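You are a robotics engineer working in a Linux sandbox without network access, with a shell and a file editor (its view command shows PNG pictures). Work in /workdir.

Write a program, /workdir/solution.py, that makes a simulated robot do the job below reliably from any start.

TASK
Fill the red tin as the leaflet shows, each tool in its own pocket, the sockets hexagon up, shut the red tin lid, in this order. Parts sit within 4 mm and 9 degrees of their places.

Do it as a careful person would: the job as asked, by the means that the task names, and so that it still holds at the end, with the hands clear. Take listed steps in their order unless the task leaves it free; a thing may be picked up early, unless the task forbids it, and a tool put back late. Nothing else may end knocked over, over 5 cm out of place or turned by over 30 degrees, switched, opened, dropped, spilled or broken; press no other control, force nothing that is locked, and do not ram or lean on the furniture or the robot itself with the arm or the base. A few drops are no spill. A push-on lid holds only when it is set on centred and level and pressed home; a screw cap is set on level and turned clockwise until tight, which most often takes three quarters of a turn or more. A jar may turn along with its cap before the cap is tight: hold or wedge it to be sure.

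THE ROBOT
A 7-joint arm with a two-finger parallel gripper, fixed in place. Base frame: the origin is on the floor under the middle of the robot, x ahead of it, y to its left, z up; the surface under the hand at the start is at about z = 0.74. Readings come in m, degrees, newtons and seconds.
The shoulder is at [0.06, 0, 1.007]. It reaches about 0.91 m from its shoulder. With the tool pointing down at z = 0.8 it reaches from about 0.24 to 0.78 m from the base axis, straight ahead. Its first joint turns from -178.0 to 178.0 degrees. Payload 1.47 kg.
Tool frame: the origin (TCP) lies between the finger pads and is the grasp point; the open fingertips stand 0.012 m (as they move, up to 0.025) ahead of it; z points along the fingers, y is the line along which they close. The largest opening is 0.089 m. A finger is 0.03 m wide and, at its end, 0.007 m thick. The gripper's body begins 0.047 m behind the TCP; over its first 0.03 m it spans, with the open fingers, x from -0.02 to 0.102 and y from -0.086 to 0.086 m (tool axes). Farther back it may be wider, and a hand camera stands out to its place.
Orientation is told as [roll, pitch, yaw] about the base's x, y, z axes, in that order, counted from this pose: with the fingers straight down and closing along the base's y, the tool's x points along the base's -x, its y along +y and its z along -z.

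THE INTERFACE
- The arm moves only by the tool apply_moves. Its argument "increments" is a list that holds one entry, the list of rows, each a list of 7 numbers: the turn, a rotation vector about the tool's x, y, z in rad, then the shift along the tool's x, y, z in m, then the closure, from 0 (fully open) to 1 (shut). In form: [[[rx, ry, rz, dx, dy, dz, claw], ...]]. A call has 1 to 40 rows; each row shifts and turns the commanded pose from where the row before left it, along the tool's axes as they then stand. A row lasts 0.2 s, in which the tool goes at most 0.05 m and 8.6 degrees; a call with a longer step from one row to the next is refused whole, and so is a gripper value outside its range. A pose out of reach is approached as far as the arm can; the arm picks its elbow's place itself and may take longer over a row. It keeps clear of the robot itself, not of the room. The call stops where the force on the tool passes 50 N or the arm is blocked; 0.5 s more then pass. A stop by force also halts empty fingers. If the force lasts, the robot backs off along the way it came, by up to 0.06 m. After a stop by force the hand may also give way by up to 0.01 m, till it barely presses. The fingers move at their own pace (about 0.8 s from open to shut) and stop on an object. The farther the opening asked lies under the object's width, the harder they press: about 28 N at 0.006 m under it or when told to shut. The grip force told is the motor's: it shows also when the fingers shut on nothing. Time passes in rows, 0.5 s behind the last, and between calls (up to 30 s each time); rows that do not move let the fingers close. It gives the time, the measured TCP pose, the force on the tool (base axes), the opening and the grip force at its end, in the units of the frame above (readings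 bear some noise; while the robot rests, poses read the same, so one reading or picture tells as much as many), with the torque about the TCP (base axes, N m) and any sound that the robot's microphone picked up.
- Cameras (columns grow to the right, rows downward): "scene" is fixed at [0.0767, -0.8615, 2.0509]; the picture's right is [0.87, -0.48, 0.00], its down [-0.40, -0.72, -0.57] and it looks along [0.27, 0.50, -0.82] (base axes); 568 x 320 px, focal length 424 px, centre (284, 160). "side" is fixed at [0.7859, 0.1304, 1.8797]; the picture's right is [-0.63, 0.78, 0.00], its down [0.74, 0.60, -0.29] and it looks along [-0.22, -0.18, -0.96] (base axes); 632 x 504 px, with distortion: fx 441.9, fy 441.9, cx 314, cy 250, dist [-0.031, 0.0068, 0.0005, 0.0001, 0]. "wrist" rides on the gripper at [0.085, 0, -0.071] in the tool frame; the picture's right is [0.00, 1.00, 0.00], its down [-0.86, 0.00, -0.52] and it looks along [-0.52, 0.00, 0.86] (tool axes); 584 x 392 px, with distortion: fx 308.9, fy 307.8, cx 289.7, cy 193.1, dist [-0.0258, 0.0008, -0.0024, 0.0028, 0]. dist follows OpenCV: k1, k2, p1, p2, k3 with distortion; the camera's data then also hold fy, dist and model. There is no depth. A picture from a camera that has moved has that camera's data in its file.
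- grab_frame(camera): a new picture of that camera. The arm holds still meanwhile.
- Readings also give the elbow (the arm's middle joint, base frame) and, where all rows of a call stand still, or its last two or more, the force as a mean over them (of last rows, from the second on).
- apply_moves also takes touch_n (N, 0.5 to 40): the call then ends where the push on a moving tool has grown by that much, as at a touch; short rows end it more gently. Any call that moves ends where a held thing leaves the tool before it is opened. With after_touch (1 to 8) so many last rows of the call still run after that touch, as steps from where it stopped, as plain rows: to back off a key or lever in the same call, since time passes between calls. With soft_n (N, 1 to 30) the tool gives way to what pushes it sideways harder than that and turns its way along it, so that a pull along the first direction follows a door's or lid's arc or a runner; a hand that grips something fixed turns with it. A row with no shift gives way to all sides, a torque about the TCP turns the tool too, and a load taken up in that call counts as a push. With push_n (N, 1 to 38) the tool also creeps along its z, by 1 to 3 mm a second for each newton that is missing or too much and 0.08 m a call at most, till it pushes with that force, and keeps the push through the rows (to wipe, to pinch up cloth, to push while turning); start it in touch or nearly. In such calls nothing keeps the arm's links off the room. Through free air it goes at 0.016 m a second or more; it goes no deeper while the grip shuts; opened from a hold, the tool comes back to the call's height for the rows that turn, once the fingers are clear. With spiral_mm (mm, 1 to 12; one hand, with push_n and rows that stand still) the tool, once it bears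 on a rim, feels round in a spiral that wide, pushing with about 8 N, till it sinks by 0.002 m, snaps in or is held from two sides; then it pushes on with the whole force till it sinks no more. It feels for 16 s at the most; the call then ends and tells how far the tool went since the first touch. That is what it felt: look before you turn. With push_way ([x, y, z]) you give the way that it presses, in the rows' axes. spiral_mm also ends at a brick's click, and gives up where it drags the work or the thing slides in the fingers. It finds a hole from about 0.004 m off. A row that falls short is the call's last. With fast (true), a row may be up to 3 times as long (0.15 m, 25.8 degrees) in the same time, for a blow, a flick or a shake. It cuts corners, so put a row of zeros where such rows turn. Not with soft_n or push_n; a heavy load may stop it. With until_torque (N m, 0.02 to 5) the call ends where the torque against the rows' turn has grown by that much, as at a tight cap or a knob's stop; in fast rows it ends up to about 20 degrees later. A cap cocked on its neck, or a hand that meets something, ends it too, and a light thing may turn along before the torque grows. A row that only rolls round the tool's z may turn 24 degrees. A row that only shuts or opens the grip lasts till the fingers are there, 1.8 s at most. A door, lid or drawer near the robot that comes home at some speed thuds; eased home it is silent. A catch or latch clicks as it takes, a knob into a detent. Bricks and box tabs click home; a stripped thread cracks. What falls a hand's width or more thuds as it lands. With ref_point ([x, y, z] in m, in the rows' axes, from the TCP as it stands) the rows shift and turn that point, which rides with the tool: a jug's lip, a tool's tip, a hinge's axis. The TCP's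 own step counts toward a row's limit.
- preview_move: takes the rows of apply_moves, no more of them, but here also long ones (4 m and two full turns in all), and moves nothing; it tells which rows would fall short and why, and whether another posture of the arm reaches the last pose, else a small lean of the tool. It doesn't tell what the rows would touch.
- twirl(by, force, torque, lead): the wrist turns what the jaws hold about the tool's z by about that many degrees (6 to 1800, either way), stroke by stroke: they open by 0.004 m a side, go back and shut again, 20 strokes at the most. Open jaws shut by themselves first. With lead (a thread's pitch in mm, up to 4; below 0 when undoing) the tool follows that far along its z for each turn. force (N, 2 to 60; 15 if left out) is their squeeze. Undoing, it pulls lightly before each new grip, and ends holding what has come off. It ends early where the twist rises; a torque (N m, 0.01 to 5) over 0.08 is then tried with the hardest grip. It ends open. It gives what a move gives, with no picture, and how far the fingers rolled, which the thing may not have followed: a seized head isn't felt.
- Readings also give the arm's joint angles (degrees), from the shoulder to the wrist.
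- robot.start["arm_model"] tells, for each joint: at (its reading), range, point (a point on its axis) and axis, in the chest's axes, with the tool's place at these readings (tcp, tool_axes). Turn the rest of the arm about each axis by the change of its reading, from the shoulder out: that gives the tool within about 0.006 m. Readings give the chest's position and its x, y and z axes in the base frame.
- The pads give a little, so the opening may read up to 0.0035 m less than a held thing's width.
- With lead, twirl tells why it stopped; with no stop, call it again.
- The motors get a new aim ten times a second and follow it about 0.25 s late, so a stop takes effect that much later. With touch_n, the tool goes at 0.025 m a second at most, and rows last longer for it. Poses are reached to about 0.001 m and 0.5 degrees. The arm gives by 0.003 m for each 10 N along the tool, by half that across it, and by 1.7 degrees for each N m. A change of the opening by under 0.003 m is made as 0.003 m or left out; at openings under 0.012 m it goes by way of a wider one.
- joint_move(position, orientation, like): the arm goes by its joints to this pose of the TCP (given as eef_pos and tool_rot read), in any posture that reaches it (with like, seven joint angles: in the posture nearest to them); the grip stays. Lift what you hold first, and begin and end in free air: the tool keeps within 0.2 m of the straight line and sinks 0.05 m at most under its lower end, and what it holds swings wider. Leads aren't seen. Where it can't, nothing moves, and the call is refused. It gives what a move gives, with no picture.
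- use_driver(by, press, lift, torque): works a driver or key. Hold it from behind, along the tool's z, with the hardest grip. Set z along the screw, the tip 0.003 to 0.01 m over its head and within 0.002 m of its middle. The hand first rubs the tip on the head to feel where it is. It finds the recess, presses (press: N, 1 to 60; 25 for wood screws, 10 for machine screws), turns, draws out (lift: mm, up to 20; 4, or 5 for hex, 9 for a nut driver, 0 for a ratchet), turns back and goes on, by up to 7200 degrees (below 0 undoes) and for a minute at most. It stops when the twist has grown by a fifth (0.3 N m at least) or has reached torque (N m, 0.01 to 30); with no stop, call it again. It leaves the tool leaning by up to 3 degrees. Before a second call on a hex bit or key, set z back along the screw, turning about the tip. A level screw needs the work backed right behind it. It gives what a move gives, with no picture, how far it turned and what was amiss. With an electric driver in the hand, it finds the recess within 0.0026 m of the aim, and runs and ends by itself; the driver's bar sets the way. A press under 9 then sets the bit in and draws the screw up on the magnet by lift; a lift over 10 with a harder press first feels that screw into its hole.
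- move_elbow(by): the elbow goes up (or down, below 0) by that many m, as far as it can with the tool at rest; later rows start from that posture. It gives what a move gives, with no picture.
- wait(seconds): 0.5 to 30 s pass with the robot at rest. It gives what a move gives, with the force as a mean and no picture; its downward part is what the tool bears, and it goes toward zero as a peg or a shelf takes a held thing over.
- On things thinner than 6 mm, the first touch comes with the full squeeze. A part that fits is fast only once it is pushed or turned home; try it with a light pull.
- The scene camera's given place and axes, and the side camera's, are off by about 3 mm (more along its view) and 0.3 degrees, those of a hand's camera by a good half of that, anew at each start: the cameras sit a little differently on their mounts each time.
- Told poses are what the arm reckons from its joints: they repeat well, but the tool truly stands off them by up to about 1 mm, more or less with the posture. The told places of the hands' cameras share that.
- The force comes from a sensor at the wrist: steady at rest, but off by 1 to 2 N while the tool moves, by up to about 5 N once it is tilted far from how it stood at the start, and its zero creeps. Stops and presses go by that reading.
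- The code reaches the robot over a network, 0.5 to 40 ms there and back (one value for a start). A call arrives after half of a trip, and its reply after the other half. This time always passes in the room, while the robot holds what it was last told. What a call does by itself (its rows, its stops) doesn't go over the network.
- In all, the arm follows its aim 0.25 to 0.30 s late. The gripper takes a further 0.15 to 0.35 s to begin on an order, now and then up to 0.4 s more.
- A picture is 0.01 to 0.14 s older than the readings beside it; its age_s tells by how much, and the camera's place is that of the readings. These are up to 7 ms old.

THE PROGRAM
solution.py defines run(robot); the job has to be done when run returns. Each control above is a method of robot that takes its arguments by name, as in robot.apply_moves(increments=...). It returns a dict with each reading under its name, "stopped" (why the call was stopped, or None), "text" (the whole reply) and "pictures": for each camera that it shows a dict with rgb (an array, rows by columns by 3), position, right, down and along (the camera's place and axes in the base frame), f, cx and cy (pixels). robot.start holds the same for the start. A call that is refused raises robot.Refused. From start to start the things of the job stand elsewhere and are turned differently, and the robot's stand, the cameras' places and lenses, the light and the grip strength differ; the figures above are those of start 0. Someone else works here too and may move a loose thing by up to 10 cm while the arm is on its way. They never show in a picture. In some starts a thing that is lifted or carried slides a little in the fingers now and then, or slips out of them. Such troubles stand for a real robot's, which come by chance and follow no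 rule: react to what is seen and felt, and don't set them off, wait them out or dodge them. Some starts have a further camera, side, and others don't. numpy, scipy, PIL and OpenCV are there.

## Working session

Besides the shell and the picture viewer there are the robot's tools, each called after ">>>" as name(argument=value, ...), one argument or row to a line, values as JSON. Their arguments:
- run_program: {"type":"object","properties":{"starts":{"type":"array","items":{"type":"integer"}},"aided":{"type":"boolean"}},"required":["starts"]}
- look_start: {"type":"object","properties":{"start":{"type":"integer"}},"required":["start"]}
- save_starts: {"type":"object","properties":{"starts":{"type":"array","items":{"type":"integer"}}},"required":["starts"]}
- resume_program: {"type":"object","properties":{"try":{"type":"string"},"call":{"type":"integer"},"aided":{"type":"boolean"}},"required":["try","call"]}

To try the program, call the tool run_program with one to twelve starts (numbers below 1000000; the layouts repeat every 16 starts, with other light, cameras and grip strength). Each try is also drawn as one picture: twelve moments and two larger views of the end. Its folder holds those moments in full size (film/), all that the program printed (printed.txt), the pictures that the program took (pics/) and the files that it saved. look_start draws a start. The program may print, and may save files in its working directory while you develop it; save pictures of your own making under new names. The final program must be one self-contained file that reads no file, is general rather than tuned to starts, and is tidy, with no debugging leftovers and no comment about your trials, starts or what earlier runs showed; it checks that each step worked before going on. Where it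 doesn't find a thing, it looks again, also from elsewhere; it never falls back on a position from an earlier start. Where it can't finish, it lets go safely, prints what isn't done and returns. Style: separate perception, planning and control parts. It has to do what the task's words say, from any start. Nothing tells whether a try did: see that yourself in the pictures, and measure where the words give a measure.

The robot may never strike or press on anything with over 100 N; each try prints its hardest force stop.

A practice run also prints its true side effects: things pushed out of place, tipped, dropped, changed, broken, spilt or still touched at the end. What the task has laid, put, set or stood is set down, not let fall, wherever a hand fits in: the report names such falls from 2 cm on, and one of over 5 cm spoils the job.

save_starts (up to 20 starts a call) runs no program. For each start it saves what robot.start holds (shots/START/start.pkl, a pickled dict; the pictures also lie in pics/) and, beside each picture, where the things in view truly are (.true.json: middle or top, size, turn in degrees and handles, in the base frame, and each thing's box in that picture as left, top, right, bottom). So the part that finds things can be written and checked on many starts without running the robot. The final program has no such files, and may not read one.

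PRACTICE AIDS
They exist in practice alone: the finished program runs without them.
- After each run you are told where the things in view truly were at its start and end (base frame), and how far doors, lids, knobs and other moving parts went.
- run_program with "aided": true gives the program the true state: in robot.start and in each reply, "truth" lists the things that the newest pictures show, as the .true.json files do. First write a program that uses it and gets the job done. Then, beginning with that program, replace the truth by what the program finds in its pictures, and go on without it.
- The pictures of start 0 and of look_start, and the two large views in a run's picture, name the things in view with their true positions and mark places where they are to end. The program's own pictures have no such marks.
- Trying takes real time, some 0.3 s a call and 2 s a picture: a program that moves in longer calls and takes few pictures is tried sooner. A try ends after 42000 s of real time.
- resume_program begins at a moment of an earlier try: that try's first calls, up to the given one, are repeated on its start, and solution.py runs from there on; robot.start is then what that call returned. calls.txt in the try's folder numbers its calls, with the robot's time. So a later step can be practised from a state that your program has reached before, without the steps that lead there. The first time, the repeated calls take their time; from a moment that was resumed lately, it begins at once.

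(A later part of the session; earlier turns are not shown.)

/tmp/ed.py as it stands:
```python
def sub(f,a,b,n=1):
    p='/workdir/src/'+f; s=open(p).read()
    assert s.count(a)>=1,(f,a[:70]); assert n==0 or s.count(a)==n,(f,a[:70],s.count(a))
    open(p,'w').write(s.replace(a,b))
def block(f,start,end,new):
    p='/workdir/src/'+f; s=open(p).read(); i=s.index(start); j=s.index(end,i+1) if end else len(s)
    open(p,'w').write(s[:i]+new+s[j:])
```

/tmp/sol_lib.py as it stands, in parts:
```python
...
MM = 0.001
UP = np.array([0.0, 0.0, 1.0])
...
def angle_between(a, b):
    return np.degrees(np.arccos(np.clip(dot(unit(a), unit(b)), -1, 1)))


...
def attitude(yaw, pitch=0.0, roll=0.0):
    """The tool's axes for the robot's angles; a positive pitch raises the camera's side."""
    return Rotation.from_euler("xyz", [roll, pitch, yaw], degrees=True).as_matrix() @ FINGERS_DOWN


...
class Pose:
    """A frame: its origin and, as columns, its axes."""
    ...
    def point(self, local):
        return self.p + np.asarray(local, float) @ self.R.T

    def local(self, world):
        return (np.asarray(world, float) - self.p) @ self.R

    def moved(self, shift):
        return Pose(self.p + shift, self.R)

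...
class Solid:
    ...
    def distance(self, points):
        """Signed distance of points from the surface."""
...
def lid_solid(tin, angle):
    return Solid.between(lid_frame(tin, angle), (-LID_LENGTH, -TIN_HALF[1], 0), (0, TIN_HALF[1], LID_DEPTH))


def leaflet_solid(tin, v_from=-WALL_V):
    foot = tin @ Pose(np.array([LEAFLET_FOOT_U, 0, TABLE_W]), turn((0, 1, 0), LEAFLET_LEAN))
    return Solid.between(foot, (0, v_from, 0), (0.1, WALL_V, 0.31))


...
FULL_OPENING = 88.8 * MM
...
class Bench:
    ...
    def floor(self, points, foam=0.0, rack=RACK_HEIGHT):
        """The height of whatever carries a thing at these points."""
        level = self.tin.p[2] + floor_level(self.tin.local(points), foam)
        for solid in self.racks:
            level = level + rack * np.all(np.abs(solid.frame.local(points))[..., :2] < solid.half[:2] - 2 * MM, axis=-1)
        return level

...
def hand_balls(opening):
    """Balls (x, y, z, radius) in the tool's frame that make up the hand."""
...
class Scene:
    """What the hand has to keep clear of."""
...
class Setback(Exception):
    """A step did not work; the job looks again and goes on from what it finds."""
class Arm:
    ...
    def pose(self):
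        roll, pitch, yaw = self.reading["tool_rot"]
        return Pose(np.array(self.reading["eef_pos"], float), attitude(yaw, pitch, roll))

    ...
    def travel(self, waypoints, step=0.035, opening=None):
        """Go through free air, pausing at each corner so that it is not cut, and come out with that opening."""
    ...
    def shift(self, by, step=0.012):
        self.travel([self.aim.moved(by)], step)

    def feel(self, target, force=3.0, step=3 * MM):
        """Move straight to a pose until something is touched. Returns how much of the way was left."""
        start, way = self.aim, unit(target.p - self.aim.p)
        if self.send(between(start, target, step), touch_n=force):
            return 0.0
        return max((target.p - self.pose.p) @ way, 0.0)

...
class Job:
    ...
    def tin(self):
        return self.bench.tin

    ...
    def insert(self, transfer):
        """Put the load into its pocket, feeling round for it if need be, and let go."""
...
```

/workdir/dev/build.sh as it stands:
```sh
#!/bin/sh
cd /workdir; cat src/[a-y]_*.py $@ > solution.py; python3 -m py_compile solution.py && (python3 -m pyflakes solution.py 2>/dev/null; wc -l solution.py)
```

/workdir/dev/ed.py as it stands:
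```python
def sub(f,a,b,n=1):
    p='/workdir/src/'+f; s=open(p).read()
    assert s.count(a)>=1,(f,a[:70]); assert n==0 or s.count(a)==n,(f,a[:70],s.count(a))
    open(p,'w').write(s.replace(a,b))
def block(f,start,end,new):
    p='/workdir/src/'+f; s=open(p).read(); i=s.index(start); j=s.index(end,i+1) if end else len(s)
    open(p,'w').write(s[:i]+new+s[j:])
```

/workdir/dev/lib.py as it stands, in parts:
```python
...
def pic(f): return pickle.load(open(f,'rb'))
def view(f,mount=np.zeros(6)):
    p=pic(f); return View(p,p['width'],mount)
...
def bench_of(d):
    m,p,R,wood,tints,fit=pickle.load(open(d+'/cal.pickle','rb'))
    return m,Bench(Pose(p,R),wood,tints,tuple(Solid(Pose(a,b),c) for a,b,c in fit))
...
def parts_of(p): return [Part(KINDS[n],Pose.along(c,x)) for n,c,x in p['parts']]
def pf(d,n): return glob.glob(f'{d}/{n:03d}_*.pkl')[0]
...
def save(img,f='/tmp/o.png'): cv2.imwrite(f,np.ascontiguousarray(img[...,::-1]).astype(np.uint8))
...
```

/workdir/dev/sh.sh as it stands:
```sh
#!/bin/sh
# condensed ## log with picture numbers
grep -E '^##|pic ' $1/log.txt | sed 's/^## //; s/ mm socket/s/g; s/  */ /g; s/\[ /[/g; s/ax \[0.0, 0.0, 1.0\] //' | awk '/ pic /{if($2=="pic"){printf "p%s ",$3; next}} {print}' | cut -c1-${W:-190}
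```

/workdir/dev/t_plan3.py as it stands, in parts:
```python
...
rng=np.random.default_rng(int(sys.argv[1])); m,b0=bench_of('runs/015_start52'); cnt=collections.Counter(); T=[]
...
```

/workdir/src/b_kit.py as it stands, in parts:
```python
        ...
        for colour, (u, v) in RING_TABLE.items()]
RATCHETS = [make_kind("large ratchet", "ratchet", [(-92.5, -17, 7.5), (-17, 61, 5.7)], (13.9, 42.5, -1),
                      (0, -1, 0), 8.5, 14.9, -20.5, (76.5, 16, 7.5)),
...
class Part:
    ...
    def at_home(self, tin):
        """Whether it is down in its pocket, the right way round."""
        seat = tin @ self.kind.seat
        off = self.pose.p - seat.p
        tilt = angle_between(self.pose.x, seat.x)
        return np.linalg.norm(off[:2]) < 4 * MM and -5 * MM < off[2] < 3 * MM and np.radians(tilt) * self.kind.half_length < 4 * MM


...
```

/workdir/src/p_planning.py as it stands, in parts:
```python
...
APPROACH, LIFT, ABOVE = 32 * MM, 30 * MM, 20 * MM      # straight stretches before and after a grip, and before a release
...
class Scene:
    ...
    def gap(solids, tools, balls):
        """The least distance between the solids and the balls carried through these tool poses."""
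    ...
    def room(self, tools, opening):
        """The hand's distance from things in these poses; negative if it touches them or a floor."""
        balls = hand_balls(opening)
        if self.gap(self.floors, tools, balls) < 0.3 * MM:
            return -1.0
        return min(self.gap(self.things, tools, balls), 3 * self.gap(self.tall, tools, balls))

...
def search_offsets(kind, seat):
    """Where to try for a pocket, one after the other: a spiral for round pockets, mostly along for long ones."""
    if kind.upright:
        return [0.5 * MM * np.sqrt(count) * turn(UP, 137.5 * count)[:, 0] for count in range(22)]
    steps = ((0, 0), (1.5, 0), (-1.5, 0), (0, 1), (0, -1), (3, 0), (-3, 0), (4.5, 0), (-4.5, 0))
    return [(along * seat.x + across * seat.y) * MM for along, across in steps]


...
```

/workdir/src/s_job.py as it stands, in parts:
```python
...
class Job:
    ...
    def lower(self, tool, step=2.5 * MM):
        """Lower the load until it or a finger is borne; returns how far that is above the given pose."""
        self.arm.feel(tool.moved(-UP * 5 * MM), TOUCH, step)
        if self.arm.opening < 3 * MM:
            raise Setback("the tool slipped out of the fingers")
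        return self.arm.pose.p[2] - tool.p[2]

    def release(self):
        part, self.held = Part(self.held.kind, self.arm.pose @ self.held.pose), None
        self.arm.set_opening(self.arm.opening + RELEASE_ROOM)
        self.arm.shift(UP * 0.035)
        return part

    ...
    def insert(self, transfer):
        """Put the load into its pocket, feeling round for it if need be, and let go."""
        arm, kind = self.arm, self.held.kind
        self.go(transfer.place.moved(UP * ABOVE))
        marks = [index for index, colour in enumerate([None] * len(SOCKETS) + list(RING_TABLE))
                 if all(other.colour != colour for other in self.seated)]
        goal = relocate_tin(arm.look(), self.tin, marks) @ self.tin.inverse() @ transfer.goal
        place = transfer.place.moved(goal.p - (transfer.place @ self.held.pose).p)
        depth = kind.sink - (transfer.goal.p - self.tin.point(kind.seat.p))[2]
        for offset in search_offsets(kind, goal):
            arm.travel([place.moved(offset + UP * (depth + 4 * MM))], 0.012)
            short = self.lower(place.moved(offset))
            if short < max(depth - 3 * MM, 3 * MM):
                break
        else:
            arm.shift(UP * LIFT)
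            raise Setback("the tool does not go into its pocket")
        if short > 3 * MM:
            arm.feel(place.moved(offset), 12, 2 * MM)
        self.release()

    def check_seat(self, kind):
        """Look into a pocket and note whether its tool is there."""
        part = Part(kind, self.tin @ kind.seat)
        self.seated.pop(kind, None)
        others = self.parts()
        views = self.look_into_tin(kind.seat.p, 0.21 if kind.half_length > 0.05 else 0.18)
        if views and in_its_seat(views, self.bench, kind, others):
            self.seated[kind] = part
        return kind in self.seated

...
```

```bash
cd /workdir && python3 - <<'E'
import sys; sys.path.insert(0,'dev')
from ed import *
sub('b_kit.py','(13.9, 42.5, -1)','(14.3, 42.6, -1)')
sub('b_kit.py','''        tilt = angle_between(self.pose.x, seat.x)
        return np.linalg.norm(off[:2]) < 4 * MM and -5 * MM < off[2] < 3 * MM and np.radians(tilt) * self.kind.half_length < 4 * MM
''','''        askew = angle_between(self.pose.x, seat.x) > (9 if self.kind.upright else 4.5)
        return np.linalg.norm(off[:2]) < 4 * MM and -5 * MM < off[2] < 3 * MM and not askew
''')
E
dev/sh.sh runs/018_start71 | grep -n -B14 -A10 SETBACK | sed -n 1,60p; grep -n -E '^17[5-9] |^18[0-2] ' runs/018_start71/log.txt | cut -c1-220
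```

```text
17-lower short -0.2 
18-p50 p51 in_its_seat checkseat 22s [57.9 119.7 3. ] | true 22s e [-0. -0.1 0. ] yaw -54.0 tilt 0 
19-plan_step SEAT 19s pick [-90. 0. 0.] place [-90. 0. 0.] w 26.2 o 38.2 goal [57.9 81.9 3. ] 
20-p52 confirm 19s [-17.4 291.6 -2.3] | true 19s e [-0.1 -0.2 -0.3] yaw 92.0 tilt 0 24.3/0.1 
21-p53 relocate_tin [0. 0. 0.] 
22-lower short -0.3 
23-p54 p55 in_its_seat checkseat 19s [57.9 81.9 3. ] | true 19s e [-1. 0.1 0. ] yaw 92.0 tilt 0 
24-plan_step SEAT 17s pick [-90. 0. 0.] place [-90. 0. 0.] w 23.8 o 35.8 goal [57.9 47.2 3. ] 
25-p56 confirm 17s [-3.4 347.9 -2.3] | true 17s e [-0.1 0.1 -0.3] yaw 83.0 tilt 0 21.8/0.1 
26-p57 relocate_tin [0. 0. 0.] 
27-lower short -0.3 
28-p58 p59 in_its_seat checkseat 17s [57.9 47.2 3. ] | true 17s e [-1.1 -0.6 0. ] yaw 83.0 tilt 0 
29-plan_step VIA 15s pick [-90. -10. 0.] place [-90. -10. 0.] w 21.5 o 33.5 goal [70. 220. -2.3] 
30-p60 confirm 15s [194.3 166.2 -2.3] | true 15s e [0.5 1.3 -0.3] yaw 15.0 tilt 0 19.6/0.3 
31:SETBACK 15mmsocke the fingers met something on their way to the tool call 179 pic 60 ['pick_up', 'carry_out', 'put_away', '_put2']
32-p61 p62 p63 study 3 views 15s [194.1 164.9 -2.3] | true 15s e [0.2 -0.1 -0.3] yaw 15.0 tilt 0 19.2/0.1 17.0/1.7 19.0/0.2 
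33-plan_step VIA 15s pick [-75. -30. 0.] place [-75. -30. 0.] w 21.5 o 33.5 goal [70. 220. -2.3] 
34-p64 confirm 15s [193.8 164.1 -2.3] | true 15s e [-0. -0.9 -0.3] yaw 15.0 tilt 0 19.1/0.4 
35-lower short -0.4 
36-p65 p66 p67 study 3 views 15s [70. 221.8 -2.3] | true 15s e [0.2 -0. -0.3] yaw 15.0 tilt 0 18.9/0.2 19.1/0.1 19.1/0.1 
37-plan_step SEAT 15s pick [90. 0. 0.] place [90. 0. 0.] w 21.5 o 33.5 goal [57.9 14.9 3. ] 
38-p68 confirm 15s [69.7 221.9 -2.3] | true 15s e [-0.1 0. -0.3] yaw 15.0 tilt 0 19.2/0.1 
39-p69 relocate_tin [-0. 0.1 0. ] 
40-lower short -0.6 
41-p70 p71 in_its_seat checkseat 15s [57.9 14.9 3. ] | true 15s e [-0.1 -0.9 0. ] yaw 15.0 tilt 0 
42-plan_step SEAT 14s pick [-135. 0. 0.] place [-90. 0. 0.] w 20.2 o 32.2 goal [57.9 -15.6 3. ] 
43-p72 confirm 14s [-108.2 364.4 -14.3] | true 14s e [1.1 -0.3 -0.3] yaw -30.0 tilt 0 18.2/1.1 
44-p73 relocate_tin [0.1 0.5 0.3] 
45-lower short -0.8 
46-p74 p75 in_its_seat checkseat 14s [57.9 -15.6 3. ] | true 14s e [-0.1 0.6 0. ] yaw 16.0 tilt 0 
47-plan_step SEAT 13s pick [90. 0. 0.] place [90. 0. 0.] w 18.9 o 30.9 goal [57.9 -44.8 3. ] 
48-p76 confirm 13s [-121.2 51. -14.3] | true 13s e [-0.2 0.3 -0.3] yaw 144.0 tilt 0 16.6/0.1 
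49-p77 relocate_tin [-0.2 -0.2 -0.7] 
50-lower short 0.5 
51-p78 p79 in_its_seat checkseat 13s [57.9 -44.8 3. ] | true 13s e [-0.1 0.4 0. ] yaw 144.0 tilt 0 
52-plan_step SEAT 12s pick [-90. 6. 0.] place [-90. 6. 0.] w 17.9 o 29.9 goal [57.9 -72.8 3. ] 
53-p80 confirm 12s [194.9 255.7 -2.3] | true 12s e [0.1 0.8 -0.3] yaw 23.0 tilt 0 16.5/0.2 
54:SETBACK 12mmsocke the arm fell short of its way (stopped in row 4: the held thing left the tool; the commanded pose is now the measured one) call 283 pic 80 ['travel', 'go', 'insert', 'carry
55-p81 p82 p83 p84 p85 p86 p87 p88 p89 p90 p91 p92 p93 p94 survey 13 loose, 13 missing, rough: large rat[25 -199]; long exte[12 -294]; small rat[14 -252]; short ext[-31 -375]; red bit[136 335];
56-p95 p96 p97 study 3 views 12s [195.7 255.5 -2.3] | true 12s e [-0.1 0.5 -0.3] yaw 16.0 tilt 0 15.5/0.1 15.7/0.1 15.5/0.1 
57-plan_step SEAT 12s pick [-90. 6. 0.] place [-90. 6. 0.] w 17.9 o 29.9 goal [57.9 -72.8 3. ] 
58-p98 confirm REFUTED 12s [195.7 255.5 -2.3] | true 12s e [9.9 -57.5 -0.3] yaw 18.0 tilt 0 15.5/0.1 
59:SETBACK 12mmsocke the tool is no longer where it was seen call 328 pic 98 ['pick_up', 'carry_out', 'put_away', '_put2']
60-p99 p100 p101 study 3 views NOTHING at [195.7 255.5 -2.3] 
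61-p102 p103 p104 p105 p106 p107 p108 p109 p110 p111 p112 p113 p114 p115 survey 13 loose, 13 missing, rough: large rat[25 -199]; long exte[12 -294]; small rat[14 -252]; short ext[-31 -375]; red
62-p116 p117 p118 study 3 views 12s [186.5 312.2 -2.3] | true 12s e [0.7 -0.7 -0.3] yaw 18.0 tilt 0 15.5/0.5 15.1/0.3 15.7/0.1 
63-plan_step SEAT 12s pick [90. -6. 0.] place [90. -6. 0.] w 17.9 o 29.9 goal [57.9 -72.8 3. ] 
64-p119 confirm 12s [186. 312.4 -2.3] | true 12s e [0.2 -0.5 -0.3] yaw 18.0 tilt 0 15.6/0.1 
65-p120 relocate_tin [-0.1 0. -0.1] 
66-lower short -0.1 
67-p121 p122 in_its_seat checkseat 12s [57.9 -72.8 3. ] | true 12s e [-0.2 0.3 0. ] yaw 18.0 tilt 0 
68-plan_step SEAT 11s pick [120. 0. 0.] place [90. 0. 0.] w 17.1 o 29.1 goal [57.9 -100. 3. ] 
69-p123 confirm 11s [27.7 178. -2.3] | true 11s e [-0.2 0.1 -0.3] yaw -32.0 tilt 0 14.5/0.1 
204:175 apply 1  t 331.2 [0.6017, -0.0213, 0.8549] [-0.2, 0.3, -120.1] F [0.3, -0.5, 0.0] w 0.0888 0.0 [-15, 22, 14, 109, -6, 50, -58]  
205:176 apply 1  t 332.8 [0.6017, -0.0213, 0.8549] [-0.2, 0.3, -120.1] F [0.4, -0.4, -0.1] w 0.0337 0.1 [-15, 22, 14, 109, -6, 50, -58]  
206:177 apply 20  t 337.3 [0.7489, 0.1005, 0.8209] [0.0, -10.0, -90.1] F [0.5, -0.2, 0.2] w 0.0337 0.0 [5, 60, 15, 50, -24, 74, -70]  
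207:178 pic 60 15mmsocke_pickup
209:179 apply 9 {'touch_n': 3.0} t 339.3 [0.7497, 0.0983, 0.8051] [0.1, -10.1, -90.2] F [0.2, 0.0, 1.4] w 0.0337 0.0 [4, 62, 15, 50, -24, 73, -70] stopped in row 7: the force on the tool changed by as much as was aske {'
211:180 apply 5  t 340.8 [0.7491, 0.0987, 0.839] [0.0, -10.0, -90.1] F [0.5, -0.5, 0.0] w 0.0337 0.0 [5, 60, 15, 48, -23, 76, -71]  
212:181 apply 39  t 349.2 [0.5198, -0.003, 1.1187] [-0.3, 20.0, 179.9] F [0.4, -0.5, 0.2] w 0.0337 0.1 [-17, -20, 13, 118, 7, 61, -5]  
213:182 joint 0  t 350.3 [0.5197, -0.0003, 1.1204] [-0.2, 20.0, 179.9] F [0.3, -0.4, 0.1] w 0.0337 0.0 [0, -19, 0, 118, 0, 61, 0]  
```

```bash
cd /workdir && cat > /tmp/t.py <<'E'
import sys; sys.path.insert(0,'/workdir/dev')
from lib import *
d='runs/018_start71'; m,b=bench_of(d); p=pic(pf(d,60))
parts=[q for q in parts_of(p)]
tool=Pose(np.array([0.7497, 0.0983, 0.8051]),attitude(-90.2,-10.1,0.1))
print(b.tin.p,b.tin.local(tool.p)*1e3)
sc=Scene(b.tin,parts,b.fittings)
balls=hand_balls(0.0337); c=tool.point(balls[:,:3])
for name,s in [('lid',lid_solid(b.tin,130)),('leaf',leaflet_solid(b.tin))]+[('tall',s) for s in sc.tall]+[('thing',s) for s in sc.things]:
    g=s.distance(c)-balls[:,3]
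    if g.min()<.02: print(name,b.tin.local(s.frame.p)*1e3,round(g.min()*1e3,1),balls[g.argmin()]*1e3)
for n,t in p['truth'].items():
    if np.linalg.norm(np.array(t['centre'][:2])-tool.p[:2])<.13: print(n,t['centre'],t.get('size'))
E
python3 /tmp/t.py
```

```text
[ 0.55 -0.08  0.77] [194.56 180.26  36.06]
lid [142.01  -0.    56.59] 15.5 [   0.  -20. -100.   38.]
tall [150.61   0.    66.99] 11.1 [   0.  -20. -100.   38.]
tall [344.92  -0.    84.08] 14.8 [  6.    42.85 -36.47  16.  ]
thing [194.28 165.63  -2.3 ] 4.4 [-10.   -16.85  24.53   0.  ]
fifteen millimetre chrome socket [0.749, 0.083, 0.767] [0.022, 0.022, 0.03]
twelve millimetre chrome socket [0.75, 0.173, 0.767] [0.018, 0.018, 0.03]
red cross bit [0.692, 0.133, 0.769] [0.006, 0.007, 0.03]
green star bit [0.692, 0.163, 0.769] [0.006, 0.007, 0.03]
blue flat bit [0.692, 0.103, 0.769] [0.006, 0.007, 0.03]
orange square bit [0.692, 0.193, 0.769] [0.006, 0.007, 0.03]
```

```bash
cd /workdir; grep -E '^179 ' runs/018_start71/log.txt | cut -c100-700; grep -h -B3 'fingers met' runs/01[4-8]*/log.txt | grep apply | cut -c1-170; cat > /tmp/t.py <<'E'
import sys; sys.path.insert(0,'/workdir/dev')
from lib import *
d='runs/018_start71'; m,b=bench_of(d)
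save(np.hstack([view(pf(d,n),m).rgb for n in (60,64)]))
E
python3 /tmp/t.py
```

```text
 w 0.0337 0.0 [4, 62, 15, 50, -24, 73, -70] stopped in row 7: the force on the tool changed by as much as was aske {'stopped in row 7': "the force on the tool changed by as much as was asked; the commanded pose now lies on the row's line, as far along as the tool got"}
291 apply 9 {'touch_n': 3.0} t 572.3 [0.5085, 0.1341, 0.8071] [-0.1, -19.5, -133.3] F [0.7, 0.8, 0.0] w 0.0284 0.1 [4, 26, 19, 109, -18, 65, -14] stopped in row 4: the fo
179 apply 9 {'touch_n': 3.0} t 339.3 [0.7497, 0.0983, 0.8051] [0.1, -10.1, -90.2] F [0.2, 0.0, 1.4] w 0.0337 0.0 [4, 62, 15, 50, -24, 73, -70] stopped in row 7: the force
```

View /tmp/o.png

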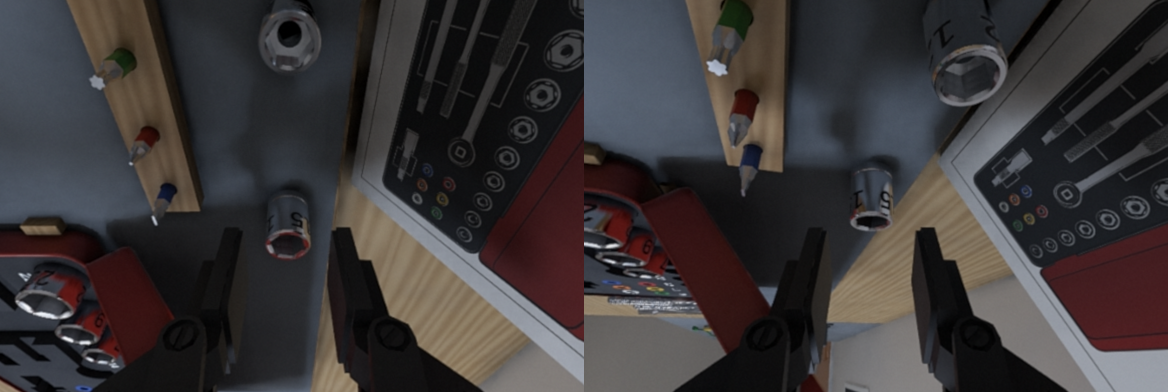

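```bash
cd /workdir && python3 - <<'E'
import sys; sys.path.insert(0,'dev')
from ed import *
sub('p_planning.py','3 * self.gap(self.tall, tools, balls))','0.6 * self.gap(self.tall, tools, balls))')
sub('p_planning.py','''"""The hand's distance from things in these poses; negative if it touches them or a floor."""''','''"""The hand's distance from things in these poses, the tall ones counting as nearer; negative if it touches."""''')
block('s_job.py','''        for offset in search_offsets(kind, goal):''','''    def check_seat''','''
        def tap(offset):
            arm.travel([place.moved(offset + UP * (depth + 4 * MM))], 0.012)
            return self.lower(place.moved(offset))

        offsets, shorts = search_offsets(kind, goal), []
        for offset in offsets:
            shorts.append(tap(offset))
            if shorts[-1] < (depth - 3 * MM if kind.upright else 1.6 * MM):
                break
        else:
            offset = offsets[np.argmin(shorts)]
            shorts.append(tap(offset))
            if shorts[-1] > 3 * MM:
                arm.shift(UP * LIFT)
                raise Setback("the tool does not go into its pocket")
        if shorts[-1] > 1.6 * MM:
            arm.feel(place.moved(offset), 12, 2 * MM)
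        self.release()

''')
E
cat dev/t_plan3.py dev/t_plan2.py; time python3 dev/t_plan3.py | tail -5
```

```text
# standing sockets anywhere in the scatter region
from lib import *
import collections
rng=np.random.default_rng(int(sys.argv[1])); m,b0=bench_of('runs/015_start52'); cnt=collections.Counter(); T=[]
for it in range(int(sys.argv[2])):
    tin=Pose(np.array([rng.choice([.555,.605]),-.232+.05*rng.integers(5),.7693]),np.eye(3))
    if tin.p[0]>.6 and tin.p[1]>-.05: continue
    fit=[Solid(tin@b0.tin.inverse()@f.frame,f.half) for f in b0.fittings]; b=Bench(tin,None,None,fit)
    k=SOCKETS[rng.integers(9)]; u,v=(rng.uniform(165,203),rng.uniform(162,260)) if rng.random()<.6 else (rng.uniform(60,203),rng.uniform(160,400))
    c=tin.point((u*MM,v*MM,0)); c[2]=b.floor(c)+.015
    if np.hypot(c[0]-.06,c[1])>.755 or min(f.distance(c*(1,1,0)+UP*.76) for f in fit)<k.radius+.006: continue
    others=[Part(j,Pose.along(tin.point((.137,.185+.03*i,0)),UP)) for i,j in enumerate(BITS)]+[Part(j,tin@j.seat) for j in SOCKETS[:SOCKETS.index(k)]]
    sc=Scene(tin,others,fit); t0=time.time(); t=plan_step(sc,HOME,Part(k,Pose.along(c,UP))); T.append(time.time()-t0)
    cnt['FAIL' if t is None else ('S' if t.to_seat else 'T')+'%.0f'%((t.opening-t.width)*1e3)]+=1
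    if t is None: print(k.name,round(u),round(v),tin.p[:2],flush=True)
print(cnt,np.percentile(T,[50,90,100]))
from lib import *
import collections
home=Pose(np.array([0.52,0,1.0]),attitude(180,20)); rng=np.random.default_rng(int(sys.argv[1])); L=pickle.load(open('/tmp/layouts.pkl','rb'))
cnt=collections.Counter()
for it in range(int(sys.argv[2])):
    name,p,R,fit,P=L[rng.integers(len(L))]; tin=Pose(p,R); fit=[Solid(Pose(a,b),c) for a,b,c in fit]
    parts={k:Part(k,Pose.along(*P[k.name])) for k in LEAFLET_ORDER if k.name in P}; ks=list(parts); i=rng.integers(len(ks)); k=ks[i]
    for j in ks[:i]: parts[j]=Part(j,tin@j.seat)
    others=[q for j,q in parts.items() if j is not k]; sc=Scene(tin,others,fit); b=Bench(tin,None,None,fit)
    for _ in range(200):
        mode=rng.choice(['stand','lie','lie','down'] if k.family=='socket' else ['lie']); a=rng.uniform(0,6.3); ax=np.array([np.cos(a),np.sin(a),0])
        c=parts[k].pose.p+rng.uniform(0,.1)*ax@turn(UP,rng.uniform(0,360)); c[2]=b.floor(c)+(k.radius if mode=='lie' else .015)
        q=Part(k,Pose.along(c,ax if mode=='lie' else UP if mode=='stand' else -UP)); B=load_balls(Part(k,q.pose)); B[:,3]-=.0005
        ends=q.pose.point([(-k.half_length,0,0),(k.half_length,0,0)])
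        if np.ptp(b.floor(np.r_[ends,c[None]+k.radius*circle(6)]))==0 and Scene.gap(sc.things+[lid_solid(tin,130),leaflet_solid(tin)],[Pose(np.zeros(3),np.eye(3))],B)>0: break
    else: continue
    at=tin.local(c)*1e3; steps=[]
    for n in range(5):
        t=plan_step(sc,home,q)
        if t is None: steps.append('FAIL'); break
        steps.append('S' if t.to_seat else 'T')
        if t.to_seat: break
        q=Part(k,t.goal) if t.part.pose.x@q.pose.x>0 else Part(k,t.goal).reversed()
    cnt[k.family,mode,''.join(steps)]+=1
    if steps[-1]!='S': print(name,k.name,mode,at.round(),ax,steps,flush=True)
for k in sorted(cnt): print(*k,cnt[k],end=' | ')Traceback (most recent call last):
  File "/workdir/dev/t_plan3.py", line 4, in <module>
    rng=np.random.default_rng(int(sys.argv[1])); m,b0=bench_of('runs/015_start52'); cnt=collections.Counter(); T=[]
                                  ~~~~~~~~^^^
IndexError: list index out of range

real	0m0.372s
user	0m0.521s
sys	0m0.040s
```

```bash
cd /workdir && cat > dev/chaos.py <<'E'

# ---- development: let some parts fall on purpose, to exercise the recovery
PIC_LIMIT=1000
class Chaos:
    def __init__(s,r):
        s.r=r; s.start=r.start; s.Refused=r.Refused; s.rng=np.random.default_rng(int(abs(r.start['eef_pos'][0]*1e4+r.start['eef_pos'][1]*1e7))); s.done=set(); s.left=None; s.was=False
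    def __getattr__(s,name):
        def call(**kw):
            spy=SPY[0]; j=spy.job; held=j is not None and j.held is not None
            if held and not s.was:
                s.left=None
                if spy.kind not in s.done:
                    s.done.add(spy.kind)
                    if s.rng.random()<0.55: s.left=s.rng.uniform(0.02,0.13)
            s.was=held
            if name=='apply_moves' and held and s.left is not None and 'touch_n' not in kw:
                rows=[list(r) for r in kw['increments'][0]]
                for k,row in enumerate(rows):
                    s.left-=np.linalg.norm(row[3:6])
                    if s.left<0:
                        s.left=None; wide=float(1-(j.arm.opening+0.008)/FULL_OPENING); k=max(k-1,0)
                        rows=rows[:k]+[r[:6]+[wide] for r in rows[k:k+3]]+[[0.0]*6+[wide]]*2
                        s.r.apply_moves(increments=[rows[:40]])
                        d=dict(s.r.apply_moves(increments=[[[0.0]*6+[1.0]]])); d['stopped']='CHAOS: the held thing left the tool'
                        return d
            return getattr(s.r,name)(**kw)
        return call
_run2=run
def run(robot): _run2(Chaos(robot))
E
timeout 500 python3 dev/t_plan3.py 1 80 | tail -5; dev/build.sh dev/spy.py dev/chaos.py
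```

```text
Counter({'S12': 50, 'T12': 9}) [0.65 1.11 2.14]
2042 solution.py
```

>>> run_program(
  starts=[82,85,87],
  aided=true,
)

```text
start 82: the program ran to its end; ended at 2372 s after 1355 calls; force stops 0; side effects: none; picture: runs/019_start82/film.png
truly, at the start (base frame, m): twenty-two millimetre chrome socket middle [0.631, 0.206, 0.767], turned -59.0 degrees; nineteen millimetre chrome socket middle [0.525, 0.125, 0.767], turned -113.0 degrees; seventeen millimetre chrome socket middle [0.591, 0.13, 0.767], turned 104.0 degrees; fifteen millimetre chrome socket middle [0.648, 0.114, 0.767], turned -88.0 degrees; fourteen millimetre chrome socket middle [0.531, 0.224, 0.767], turned -4.0 degrees; thirteen millimetre chrome socket middle [0.473, 0.092, 0.755], turned -111.0 degrees; twelve millimetre chrome socket middle [0.621, 0.307, 0.749], turned 1.0 degrees; eleven millimetre chrome socket middle [0.704, 0.097, 0.767], turned -13.0 degrees; ten millimetre chrome socket middle [0.492, 0.314, 0.755], turned -153.0 degrees; red cross bit middle [0.742, 0.133, 0.769], turned -90.0 degrees; yellow hex bit middle [0.742, 0.253, 0.769], turned -90.0 degrees; green star bit middle [0.742, 0.163, 0.769], turned -90.0 degrees; blue flat bit middle [0.742, 0.103, 0.769], turned -90.0 degrees; orange square bit middle [0.742, 0.193, 0.769], turned -90.0 degrees; white triangle bit middle [0.742, 0.223, 0.769], turned -90.0 degrees; large knurled ratchet middle [0.631, -0.282, 0.771], turned 0.0 degrees
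truly, at the end (base frame, m): twenty-two millimetre chrome socket middle [0.661, 0.038, 0.772], turned -59.0 degrees; nineteen millimetre chrome socket middle [0.661, 0.0, 0.772], turned -113.0 degrees; seventeen millimetre chrome socket middle [0.662, -0.034, 0.772], turned 169.0 degrees; fifteen millimetre chrome socket middle [0.662, -0.067, 0.772], turned -88.0 degrees; fourteen millimetre chrome socket middle [0.663, -0.097, 0.772], turned 1.0 degrees; thirteen millimetre chrome socket middle [0.663, -0.126, 0.772], turned -12.0 degrees; twelve millimetre chrome socket middle [0.663, -0.155, 0.772], turned 170.0 degrees; eleven millimetre chrome socket middle [0.663, -0.182, 0.772], turned -26.0 degrees; ten millimetre chrome socket middle [0.663, -0.208, 0.772], turned 123.0 degrees; large knurled ratchet middle [0.619, -0.039, 0.775], turned -89.0 degrees; small knurled ratchet middle [0.583, -0.018, 0.776], turned 90.0 degrees; long chrome extension middle [0.552, -0.024, 0.769], turned -90.0 degrees; short chrome extension middle [0.553, -0.162, 0.769], turned -89.0 degrees; red tin lid middle [0.604, -0.082, 0.791], turned to -0.0 degrees (shut 0.0, open 130.0); red tin middle [0.604, -0.082, 0.762], turned -89.0 degrees; grey work board middle [0.667, -0.082, 0.752], turned -90.0 degrees
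truly, parts that move: red tin lid turns from 0 (shut) to 130 (open) degrees: 130 at the start, -0 to 130 on the way, -0 at the end

start 85: the program ran to its end; ended at 2176 s after 1242 calls; force stops 0; side effects: none; picture: runs/019_start85/film.png
truly, at the start (base frame, m): twenty-two millimetre chrome socket middle [0.747, 0.115, 0.767], turned -102.0 degrees; nineteen millimetre chrome socket middle [0.428, 0.092, 0.755], turned 122.0 degrees; seventeen millimetre chrome socket middle [0.408, 0.036, 0.755], turned 173.0 degrees; fifteen millimetre chrome socket middle [0.637, 0.051, 0.767], turned 34.0 degrees; fourteen millimetre chrome socket middle [0.427, 0.176, 0.755], turned 33.0 degrees; thirteen millimetre chrome socket middle [0.531, 0.123, 0.767], turned -173.0 degrees; twelve millimetre chrome socket middle [0.673, 0.258, 0.749], turned -1.0 degrees; eleven millimetre chrome socket middle [0.59, 0.036, 0.767], turned 178.0 degrees; ten millimetre chrome socket middle [0.499, 0.135, 0.767], turned -90.0 degrees; red cross bit middle [0.692, 0.083, 0.769], turned -90.0 degrees; yellow hex bit middle [0.692, 0.203, 0.769], turned -90.0 degrees; green star bit middle [0.692, 0.113, 0.769], turned -90.0 degrees; blue flat bit middle [0.692, 0.053, 0.769], turned -90.0 degrees; orange square bit middle [0.692, 0.143, 0.769], turned -90.0 degrees; white triangle bit middle [0.692, 0.173, 0.769], turned -90.0 degrees; large knurled ratchet middle [0.581, -0.332, 0.771], turned 0.0 degrees
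truly, at the end (base frame, m): twenty-two millimetre chrome socket middle [0.612, -0.012, 0.772], turned -71.0 degrees; nineteen millimetre chrome socket middle [0.613, -0.05, 0.772], turned 134.0 degrees; seventeen millimetre chrome socket middle [0.614, -0.085, 0.772], turned 147.0 degrees; fifteen millimetre chrome socket middle [0.614, -0.117, 0.772], turned 19.0 degrees; fourteen millimetre chrome socket middle [0.613, -0.148, 0.772], turned 33.0 degrees; thirteen millimetre chrome socket middle [0.613, -0.177, 0.772], turned 113.0 degrees; twelve millimetre chrome socket middle [0.613, -0.205, 0.772], turned -52.0 degrees; eleven millimetre chrome socket middle [0.613, -0.231, 0.772], turned 140.0 degrees; ten millimetre chrome socket middle [0.613, -0.258, 0.772], turned -90.0 degrees; red cross bit middle [0.571, -0.21, 0.774], turned -90.0 degrees; large knurled ratchet middle [0.57, -0.089, 0.775], turned -90.0 degrees; small knurled ratchet middle [0.535, -0.068, 0.776], turned 90.0 degrees; long chrome extension middle [0.503, -0.072, 0.769], turned -90.0 degrees; short chrome extension middle [0.504, -0.212, 0.769], turned -89.0 degrees; red tin lid middle [0.703, -0.132, 0.822], turned to 130.0 degrees (shut 0.0, open 130.0); grey work board middle [0.617, -0.132, 0.752], turned -90.0 degrees
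truly, parts that move: red tin lid turns from 0 (shut) to 130 (open) degrees: 130 at the start, 130 to 130 on the way, 130 at the end
Not in the tin: blue bit
The lid is not shut.

start 87: the program ran to its end; ended at 3024 s after 1741 calls; force stops 0; side effects: none; picture: runs/019_start87/film.png
truly, at the start (base frame, m): twenty-two millimetre chrome socket middle [0.612, 0.208, 0.767], turned -54.0 degrees; nineteen millimetre chrome socket middle [0.538, 0.21, 0.767], turned 92.0 degrees; seventeen millimetre chrome socket middle [0.552, 0.266, 0.767], turned 83.0 degrees; fifteen millimetre chrome socket middle [0.749, 0.083, 0.767], turned 15.0 degrees; fourteen millimetre chrome socket middle [0.446, 0.283, 0.755], turned -30.0 degrees; thirteen millimetre chrome socket middle [0.434, -0.031, 0.755], turned 144.0 degrees; twelve millimetre chrome socket middle [0.75, 0.173, 0.767], turned 23.0 degrees; eleven millimetre chrome socket middle [0.583, 0.096, 0.767], turned -32.0 degrees; ten millimetre chrome socket middle [0.484, 0.3, 0.755], turned -120.0 degrees; red cross bit middle [0.692, 0.133, 0.769], turned -90.0 degrees; yellow hex bit middle [0.692, 0.253, 0.769], turned -90.0 degrees; green star bit middle [0.692, 0.163, 0.769], turned -90.0 degrees; blue flat bit middle [0.692, 0.103, 0.769], turned -90.0 degrees; orange square bit middle [0.692, 0.193, 0.769], turned -90.0 degrees; white triangle bit middle [0.692, 0.223, 0.769], turned -90.0 degrees; large knurled ratchet middle [0.581, -0.282, 0.771], turned 0.0 degrees
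truly, at the end (base frame, m): twenty-two millimetre chrome socket middle [0.613, 0.038, 0.772], turned -55.0 degrees; nineteen millimetre chrome socket middle [0.613, 0.001, 0.772], turned 93.0 degrees; seventeen millimetre chrome socket middle [0.613, -0.034, 0.772], turned 77.0 degrees; fifteen millimetre chrome socket middle [0.613, -0.067, 0.772], turned 15.0 degrees; fourteen millimetre chrome socket middle [0.613, -0.098, 0.772], turned 16.0 degrees; thirteen millimetre chrome socket middle [0.613, -0.127, 0.772], turned -147.0 degrees; twelve millimetre chrome socket middle [0.613, -0.155, 0.772], turned 2.0 degrees; eleven millimetre chrome socket middle [0.614, -0.182, 0.772], turned -61.0 degrees; ten millimetre chrome socket middle [0.613, -0.208, 0.772], turned -121.0 degrees; blue flat bit middle [0.539, -0.16, 0.774], turned -87.0 degrees; orange square bit middle [0.539, -0.184, 0.774], turned -75.0 degrees; white triangle bit middle [0.539, -0.208, 0.774], turned -90.0 degrees; large knurled ratchet middle [0.569, -0.038, 0.775], turned -90.0 degrees; small knurled ratchet middle [0.536, -0.019, 0.776], turned 90.0 degrees; long chrome extension middle [0.503, -0.022, 0.769], turned -90.0 degrees; short chrome extension middle [0.503, -0.162, 0.769], turned -90.0 degrees
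truly, parts that move: red tin lid turns from 0 (shut) to 130 (open) degrees: 130 at the start, 130 to 130 on the way, 130 at the end
Not in the tin: yellow bit
The lid is not shut.
```

```bash
cd /workdir; for d in runs/019*; do echo == $d; W=150 dev/sh.sh $d | grep -vE 'relocate|checktin|calibrate|lower short -|lower short 0' | awk '/SETBACK/{c=5} c>0{print; c--}' | sed 's/the arm fell short of its way//; s/ call .*//; s/\(p[0-9]* \)\{3,\}\(p[0-9]* \)/\2/; s/rough:.*//' | grep -vE '^p[0-9]* confirm [0-9a-z]' | head -${N:-62}; done 2>&1 | head -70
```

```text
== runs/019_start82
SETBACK 17mmsocke  (CHAOS: the held thing left the tool)
p80 survey 17 loose, 17 missing, 
p81 p82 p83 study 3 views 17s [10.3 158. -2.3] | true 17s e [0.8 0.1 -0.3] yaw 94.0 tilt 0 21.2/0.1 21.4/0.1 21.4/0.2 
plan_step SEAT 17s pick [-165. 0. 0.] place [-90. 0. 0.] w 23.8 o 35.8 goal [57.9 47.2 3. ] 
SETBACK 14mmsocke  (CHAOS: the held thing left the tool)
p106 survey 15 loose, 15 missing, 
p107 p108 p109 study 3 views 14s [-74.7 306. -2.3] | true 14s e [-0.2 0.1 -0.3] yaw 1.0 tilt 0 17.8/0.1 17.6/0.1 17.6/0.2 
plan_step SEAT 14s pick [-90. 0. 0.] place [-90. 0. 0.] w 20.2 o 32.2 goal [57.9 -15.6 3. ] 
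SETBACK 13mmsocke  (CHAOS: the held thing left the tool)
p128 survey 14 loose, 14 missing, 
p132 study 4 views 11s [-121.4 139.5 -20.2] ax [-1.0, -0.04, -0.03] | true 13s e [0. -0.3 -1.1] yaw -88.0 tilt 90 
plan_step VIA 11s pick [-178. 2. -0.] place [90. 0. 0.] w 17.0 o 29.0 goal [-150. 140. -20.8] 
SETBACK 11mmsocke  (CHAOS: the held thing left the tool)
p167 survey 12 loose, 12 missing, 
p168 p169 p170 study 3 views 11s [98.7 178.2 -2.3] | true 11s e [0.2 0.3 -0.3] yaw -11.0 tilt 0 14.5/0.1 14.7/0.1 14.5/0.1 
plan_step SEAT 11s pick [-75. 0. 0.] place [-90. 0. 0.] w 17.1 o 29.1 goal [57.9 -100. 3. ] 
SETBACK 10mmsocke  (CHAOS: the held thing left the tool)
p189 survey 12 loose, 11 missing, 
p193 study 4 views 11s [-146.1 388.1 -21.2] ax [-0.97, -0.25, -0.0] | true 10s e [0.5 0.3 -0.2] yaw -76.0 tilt 90 
plan_step VIA 11s pick [-165. 0. -0.] place [90. 0. 0.] w 17.0 o 29.0 goal [-150. 380. -20.8] 
SETBACK greenbit  (CHAOS: the held thing left the tool)
p244 survey 9 loose, 8 missing, 
p248 study 4 views red bit [67.6 198.5 -14.3] ax [-0.86, -0.51, 0.0] | true green bit e [0. 0.6 -0.2] yaw 120.0 tilt 90 
plan_step VIA red bit pick [-149. -0. 0.] place [90. 0. 0.] w 7.0 o 19.0 goal [10. 220. -13.8] 
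SETBACK bluebit  (CHAOS: the held thing left the tool)
p276 survey 7 loose, 7 missing, 
p280 study 4 views red bit [97.5 201.6 -14.1] ax [-0.99, 0.16, -0.0] | true blue bit e [1. -0.4 -0.1] yaw 80.0 tilt 90 
plan_step VIA red bit pick [171. 0. 0.] place [90. 0. 0.] w 7.0 o 19.0 goal [10. 220. -13.8] 
SETBACK smallratc  (CHAOS: the held thing left the tool)
p328 survey 3 loose, 3 missing, 
p332 study 4 views small ratchet [9.1 -250.9 -5.3] ax [1.0, 0.02, -0.0] | true small ratchet e [0.4 0.2 -8.2] yaw 1.0 tilt 0 
plan_step SEAT small ratchet pick [-179. -0. -0.] place [-90. -0. 0.] w 12.0 o 24.0 goal [-20.1 63.6 -1. ] 
SETBACK shortexte  (CHAOS: the held thing left the tool)
p363 survey 1 loose, 1 missing, 
p367 study 4 views short extension [-34. -365.6 -13.7] ax [-0.87, 0.41, 0.28] | true short extension e [1.2 0.5 0.3] yaw -25.0 tilt 90 
plan_step VIA short extension pick [154. -10. -0.] place [90. 6. 0.] w 17.3 o 29.3 goal [-150. -340. -20.6] 
== runs/019_start85
SETBACK 19mmsocke  (CHAOS: the held thing left the tool)
p76 survey 18 loose, 18 missing, 
p80 study 4 views 19s [-91.6 246.3 -4.6] ax [0.98, 0.2, 0.01] | true 19s e [1.1 -0.8 -0.5] yaw 100.0 tilt 90 
plan_step VIA 19s pick [-169. 0. 0.] place [-90. 0. 0.] w 26.1 o 38.1 goal [30. 240. -4.2] 
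SETBACK 17mmsocke  (CHAOS: the held thing left the tool)
p108 survey 17 loose, 17 missing, 
p109 p110 p111 study 3 views 17s [-97.9 139.4 -2.3] | true 17s e [0.7 -0.7 -0.3] yaw 177.0 tilt 0 21.4/0.3 21.6/0.3 21.0/0.9 
plan_step SEAT 17s pick [120. 0. 0.] place [90. 0. 0.] w 23.8 o 35.8 goal [57.9 47.2 3. ] 
SETBACK 13mmsocke  (stopped in row 5: the held thing left the tool; the commanded pose is now the measured one)
p125 p126 p127 study 3 views 10s [-56.4 266.9 -2.3] | true 10s e [0.3 -0.3 -0.3] yaw -90.0 tilt 0 13.3/0.1 13.7/0.1 13.5/0.1 
p141 survey 14 loose, 14 missing, 
p142 p143 p144 study 3 views 13s [-26. 255.2 -2.3] | true 13s e [-0.3 -0. -0.3] yaw -172.0 tilt 0 16.5/0.1 16.5/0.1 16.5/0.1 
plan_step SEAT 13s pick [165. 0. 0.] place [90. 0. 0.] w 18.9 o 30.9 goal [57.9 -44.8 3. ] 
SETBACK 12mmsocke  (CHAOS: the held thing left the tool)
p163 survey 13 loose, 13 missing, 
p167 study 4 views 11s [32.5 491.6 -20.2] ax [-0.29, -0.96, 0.05] | true 12s e [0.7 -0.7 -0.1] yaw 163.0 tilt 90 
plan_step VIA 11s pick [-107. 49. 0.] place [-15. -38. 0.] w 17.1 o 29.1 goal [-10. 460. -14.3] 
SETBACK 11mmsocke  (CHAOS: the held thing left the tool)
p190 survey 12 loose, 12 missing, 
p191 p192 p193 study 3 views 11s [34.8 168.5 -2.3] | true 11s e [0.4 -0.8 -0.3] yaw -175.0 tilt 0 14.6/0.1 14.6/0.1 14.6/0.1 
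plan_step SEAT 11s pick [135. 0. 0.] place [90. 0. 0.] w 17.1 o 29.1 goal [57.9 -100. 3. ] 
SETBACK bluebit  (CHAOS: the held thing left the tool)
p246 survey 7 loose, 7 missing, 
p250 study 4 views red bit [165.9 176.8 -13.5] ax [0.54, 0.84, 0.05] | true blue bit e [-0.5 -1.8 0.5] yaw 14.0 tilt 90 
plan_step NOPLAN red bit [165.9 176.8 -13.5] ax [0.54, 0.84, 0.05] | true blue bit e [-0.5 -1.8 0.5] yaw 14.0 tilt 90 
plan_step SEAT orange bit pick [180. 0. 0.] place [180. 0. 0.] w 6.8 o 18.8 goal [-16. -102. 5.] 
SETBACK whitebit  (CHAOS: the held thing left the tool)
p269 survey 7 loose, 6 missing, 
p270 p271 p272 study 3 views red bit [136.1 305.3 -0.3] | true white bit e [-0.1 -0.3 -0.3] yaw -128.0 tilt 0 
plan_step SEAT white bit pick [90. 0. 0.] place [90. 0. 0.] w 6.8 o 18.8 goal [-16. -126. 5.] 
SETBACK smallratc  (CHAOS: the held thing left the tool)
p303 survey 4 loose, 4 missing, 
```

```bash
cd /workdir && for d in runs/019*; do echo == $d; W=170 dev/sh.sh $d | grep -E 'SETBACK|NOTHING|NOPLAN|NOTSEATED|REFUTED|END|CPU|CRASH|False|lower short ([2-9]|[1-9][0-9])' | grep -v CHAOS | sed 's/\(p[0-9]* \)\{2,\}\(p[0-9]* \)/\2/' ; done; W=170 dev/sh.sh runs/019_start87 | grep -A12 -m1 'SETBACK yellow' | sed 's/\(p[0-9]* \)\{2,\}\(p[0-9]* \)/\2/'
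```

```text
== runs/019_start82
lower short 10.7 
lower short 10.6 
lower short 10.3 
lower short 11.1 
lower short 11.5 
lower short 8.6 
lower short 5.8 
CPU 173
END 1346 calls 383 pics 2372.0 s
== runs/019_start85
lower short 3.3 
lower short 10.6 
SETBACK 13mmsocke the arm fell short of its way (stopped in row 5: the held thing left the tool; the commanded pose is now the measured one) call 428 pic 124 ['travel', '
lower short 9.0 
plan_step NOPLAN red bit [165.9 176.8 -13.5] ax [0.54, 0.84, 0.05] | true blue bit e [-0.5 -1.8 0.5] yaw 14.0 tilt 90 
lower short 7.4 
lower short 2.7 
lower short 2.8 
p349 p350 in_its_seat NOTSEATED checkseat blue bit [-16. -78. 5.] | true orange bit e [0.2 23.7 0. ] yaw -90.0 tilt 0 
plan_step NOPLAN red bit [165.7 176.9 -14.1] ax [0.56, 0.83, 0.01] | true blue bit e [-0.7 -1.7 -0. ] yaw -24.0 tilt 90 
p373 p374 in_its_seat NOTSEATED checkseat blue bit [-16. -78. 5.] | true orange bit e [0.2 23.7 0. ] yaw -90.0 tilt 0 
CPU 170
END 1234 calls 376 pics 2176.4 s
== runs/019_start87
p38 study 3 views NOTHING at [-18.2 292.2 -2.3] 
p98 study 3 views NOTHING at [64.4 -87.2 15. ] 
p101 study 3 views NOTHING at [61.4 -55.8 3. ] 
SETBACK 15mmsocke the fingers met something on their way to the tool call 366 pic 135 ['pick_up', 'carry_out', 'put_away', '_put2']
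lower short 2.6 
lower short 10.4 
SETBACK redbit the arm fell short of its way (stopped in row 5: the held thing left the tool; the commanded pose is now the measured one) call 825 pic 251 ['travel', 'shi
plan_step NOPLAN red bit [142.2 287.5 -2.2] ax [0.91, -0.42, -0.0] | true yellow bit e [-1.1 0.2 1. ] yaw -116.0 tilt 90 
lower short 8.2 
lower short 9.1 
p426 p427 in_its_seat NOTSEATED checkseat yellow bit [16. -102. 5.] | true green bit e [-0.2 23.9 0.2] yaw 166.0 tilt 0 
p446 study 3 views NOTHING at [-57.1 -67. 15. ] 
SETBACK yellowbit the fingers did not close on the tool as they should call 1509 pic 451 ['pick_up', 'carry_out', 'put_away', '_put2']
SETBACK yellowbit the fingers did not close on the tool as they should call 1529 pic 456 ['pick_up', 'carry_out', 'put_away', '_put2']
SETBACK yellowbit the fingers did not close on the tool as they should call 1549 pic 461 ['pick_up', 'carry_out', 'put_away', '_put2']
SETBACK yellowbit the fingers did not close on the tool as they should call 1567 pic 466 ['pick_up', 'carry_out', 'put_away', '_put2']
p487 study 3 views NOTHING at [-57.4 -67.6 15. ] 
p532 p533 in_its_seat NOTSEATED checkseat yellow bit [16. -102. 5.] | true green bit e [-0.2 23.9 0.2] yaw 166.0 tilt 0 
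CPU 246
END 1732 calls 535 pics 3024.0 s
SETBACK yellowbit the arm fell short of its way (CHAOS: the held thing left the tool) call 915 pic 279 ['travel', 'go', 'insert', 'carry_out']
p282 study 3 views red bit [136.3 245.3 -0.3] | true green bit e [-0.1 -0. -0.1] yaw -90.0 tilt 0 
p285 study 3 views red bit [142.2 287.5 -2.2] ax [0.91, -0.42, -0.0] | true yellow bit e [-1.1 0.2 1. ] yaw -116.0 tilt 90 
p299 survey 9 loose, 9 missing, rough: red bit[137 275] (5s)
p302 study 3 views red bit [136.5 275.2 -0.3] | true orange bit e [0.1 -0.1 -0.1] yaw -90.0 tilt 0 
plan_step NOPLAN red bit [142.2 287.5 -2.2] ax [0.91, -0.42, -0.0] | true yellow bit e [-1.1 0.2 1. ] yaw -116.0 tilt 90 
plan_step SEAT green bit pick [-105. 0. 0.] place [-105. 0. 0.] w 6.8 o 18.8 goal [16. -126. 5.] 
p303 confirm red bit [136.3 245.3 -0.3] | true green bit e [-0.1 -0. -0.1] yaw -90.0 tilt 0 
SETBACK greenbit the arm fell short of its way (CHAOS: the held thing left the tool) call 985 pic 303 ['travel', 'go', 'insert', 'carry_out']
p317 survey 9 loose, 9 missing, rough: red bit[96 222] (5s)
p321 study 4 views red bit [96.5 221.8 -14.2] ax [-0.86, -0.51, 0.0] | true green bit e [0. -0.4 0. ] yaw -60.0 tilt 90 
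plan_step VIA red bit pick [-150. -0. 0.] place [90. 0. 0.] w 7.0 o 19.0 goal [70. 220. -13.8] 
p322 confirm red bit [96.5 221.8 -14.2] ax [-0.86, -0.51, 0.0] | true green bit e [0. -0.4 0. ] yaw -60.0 tilt 90 
```

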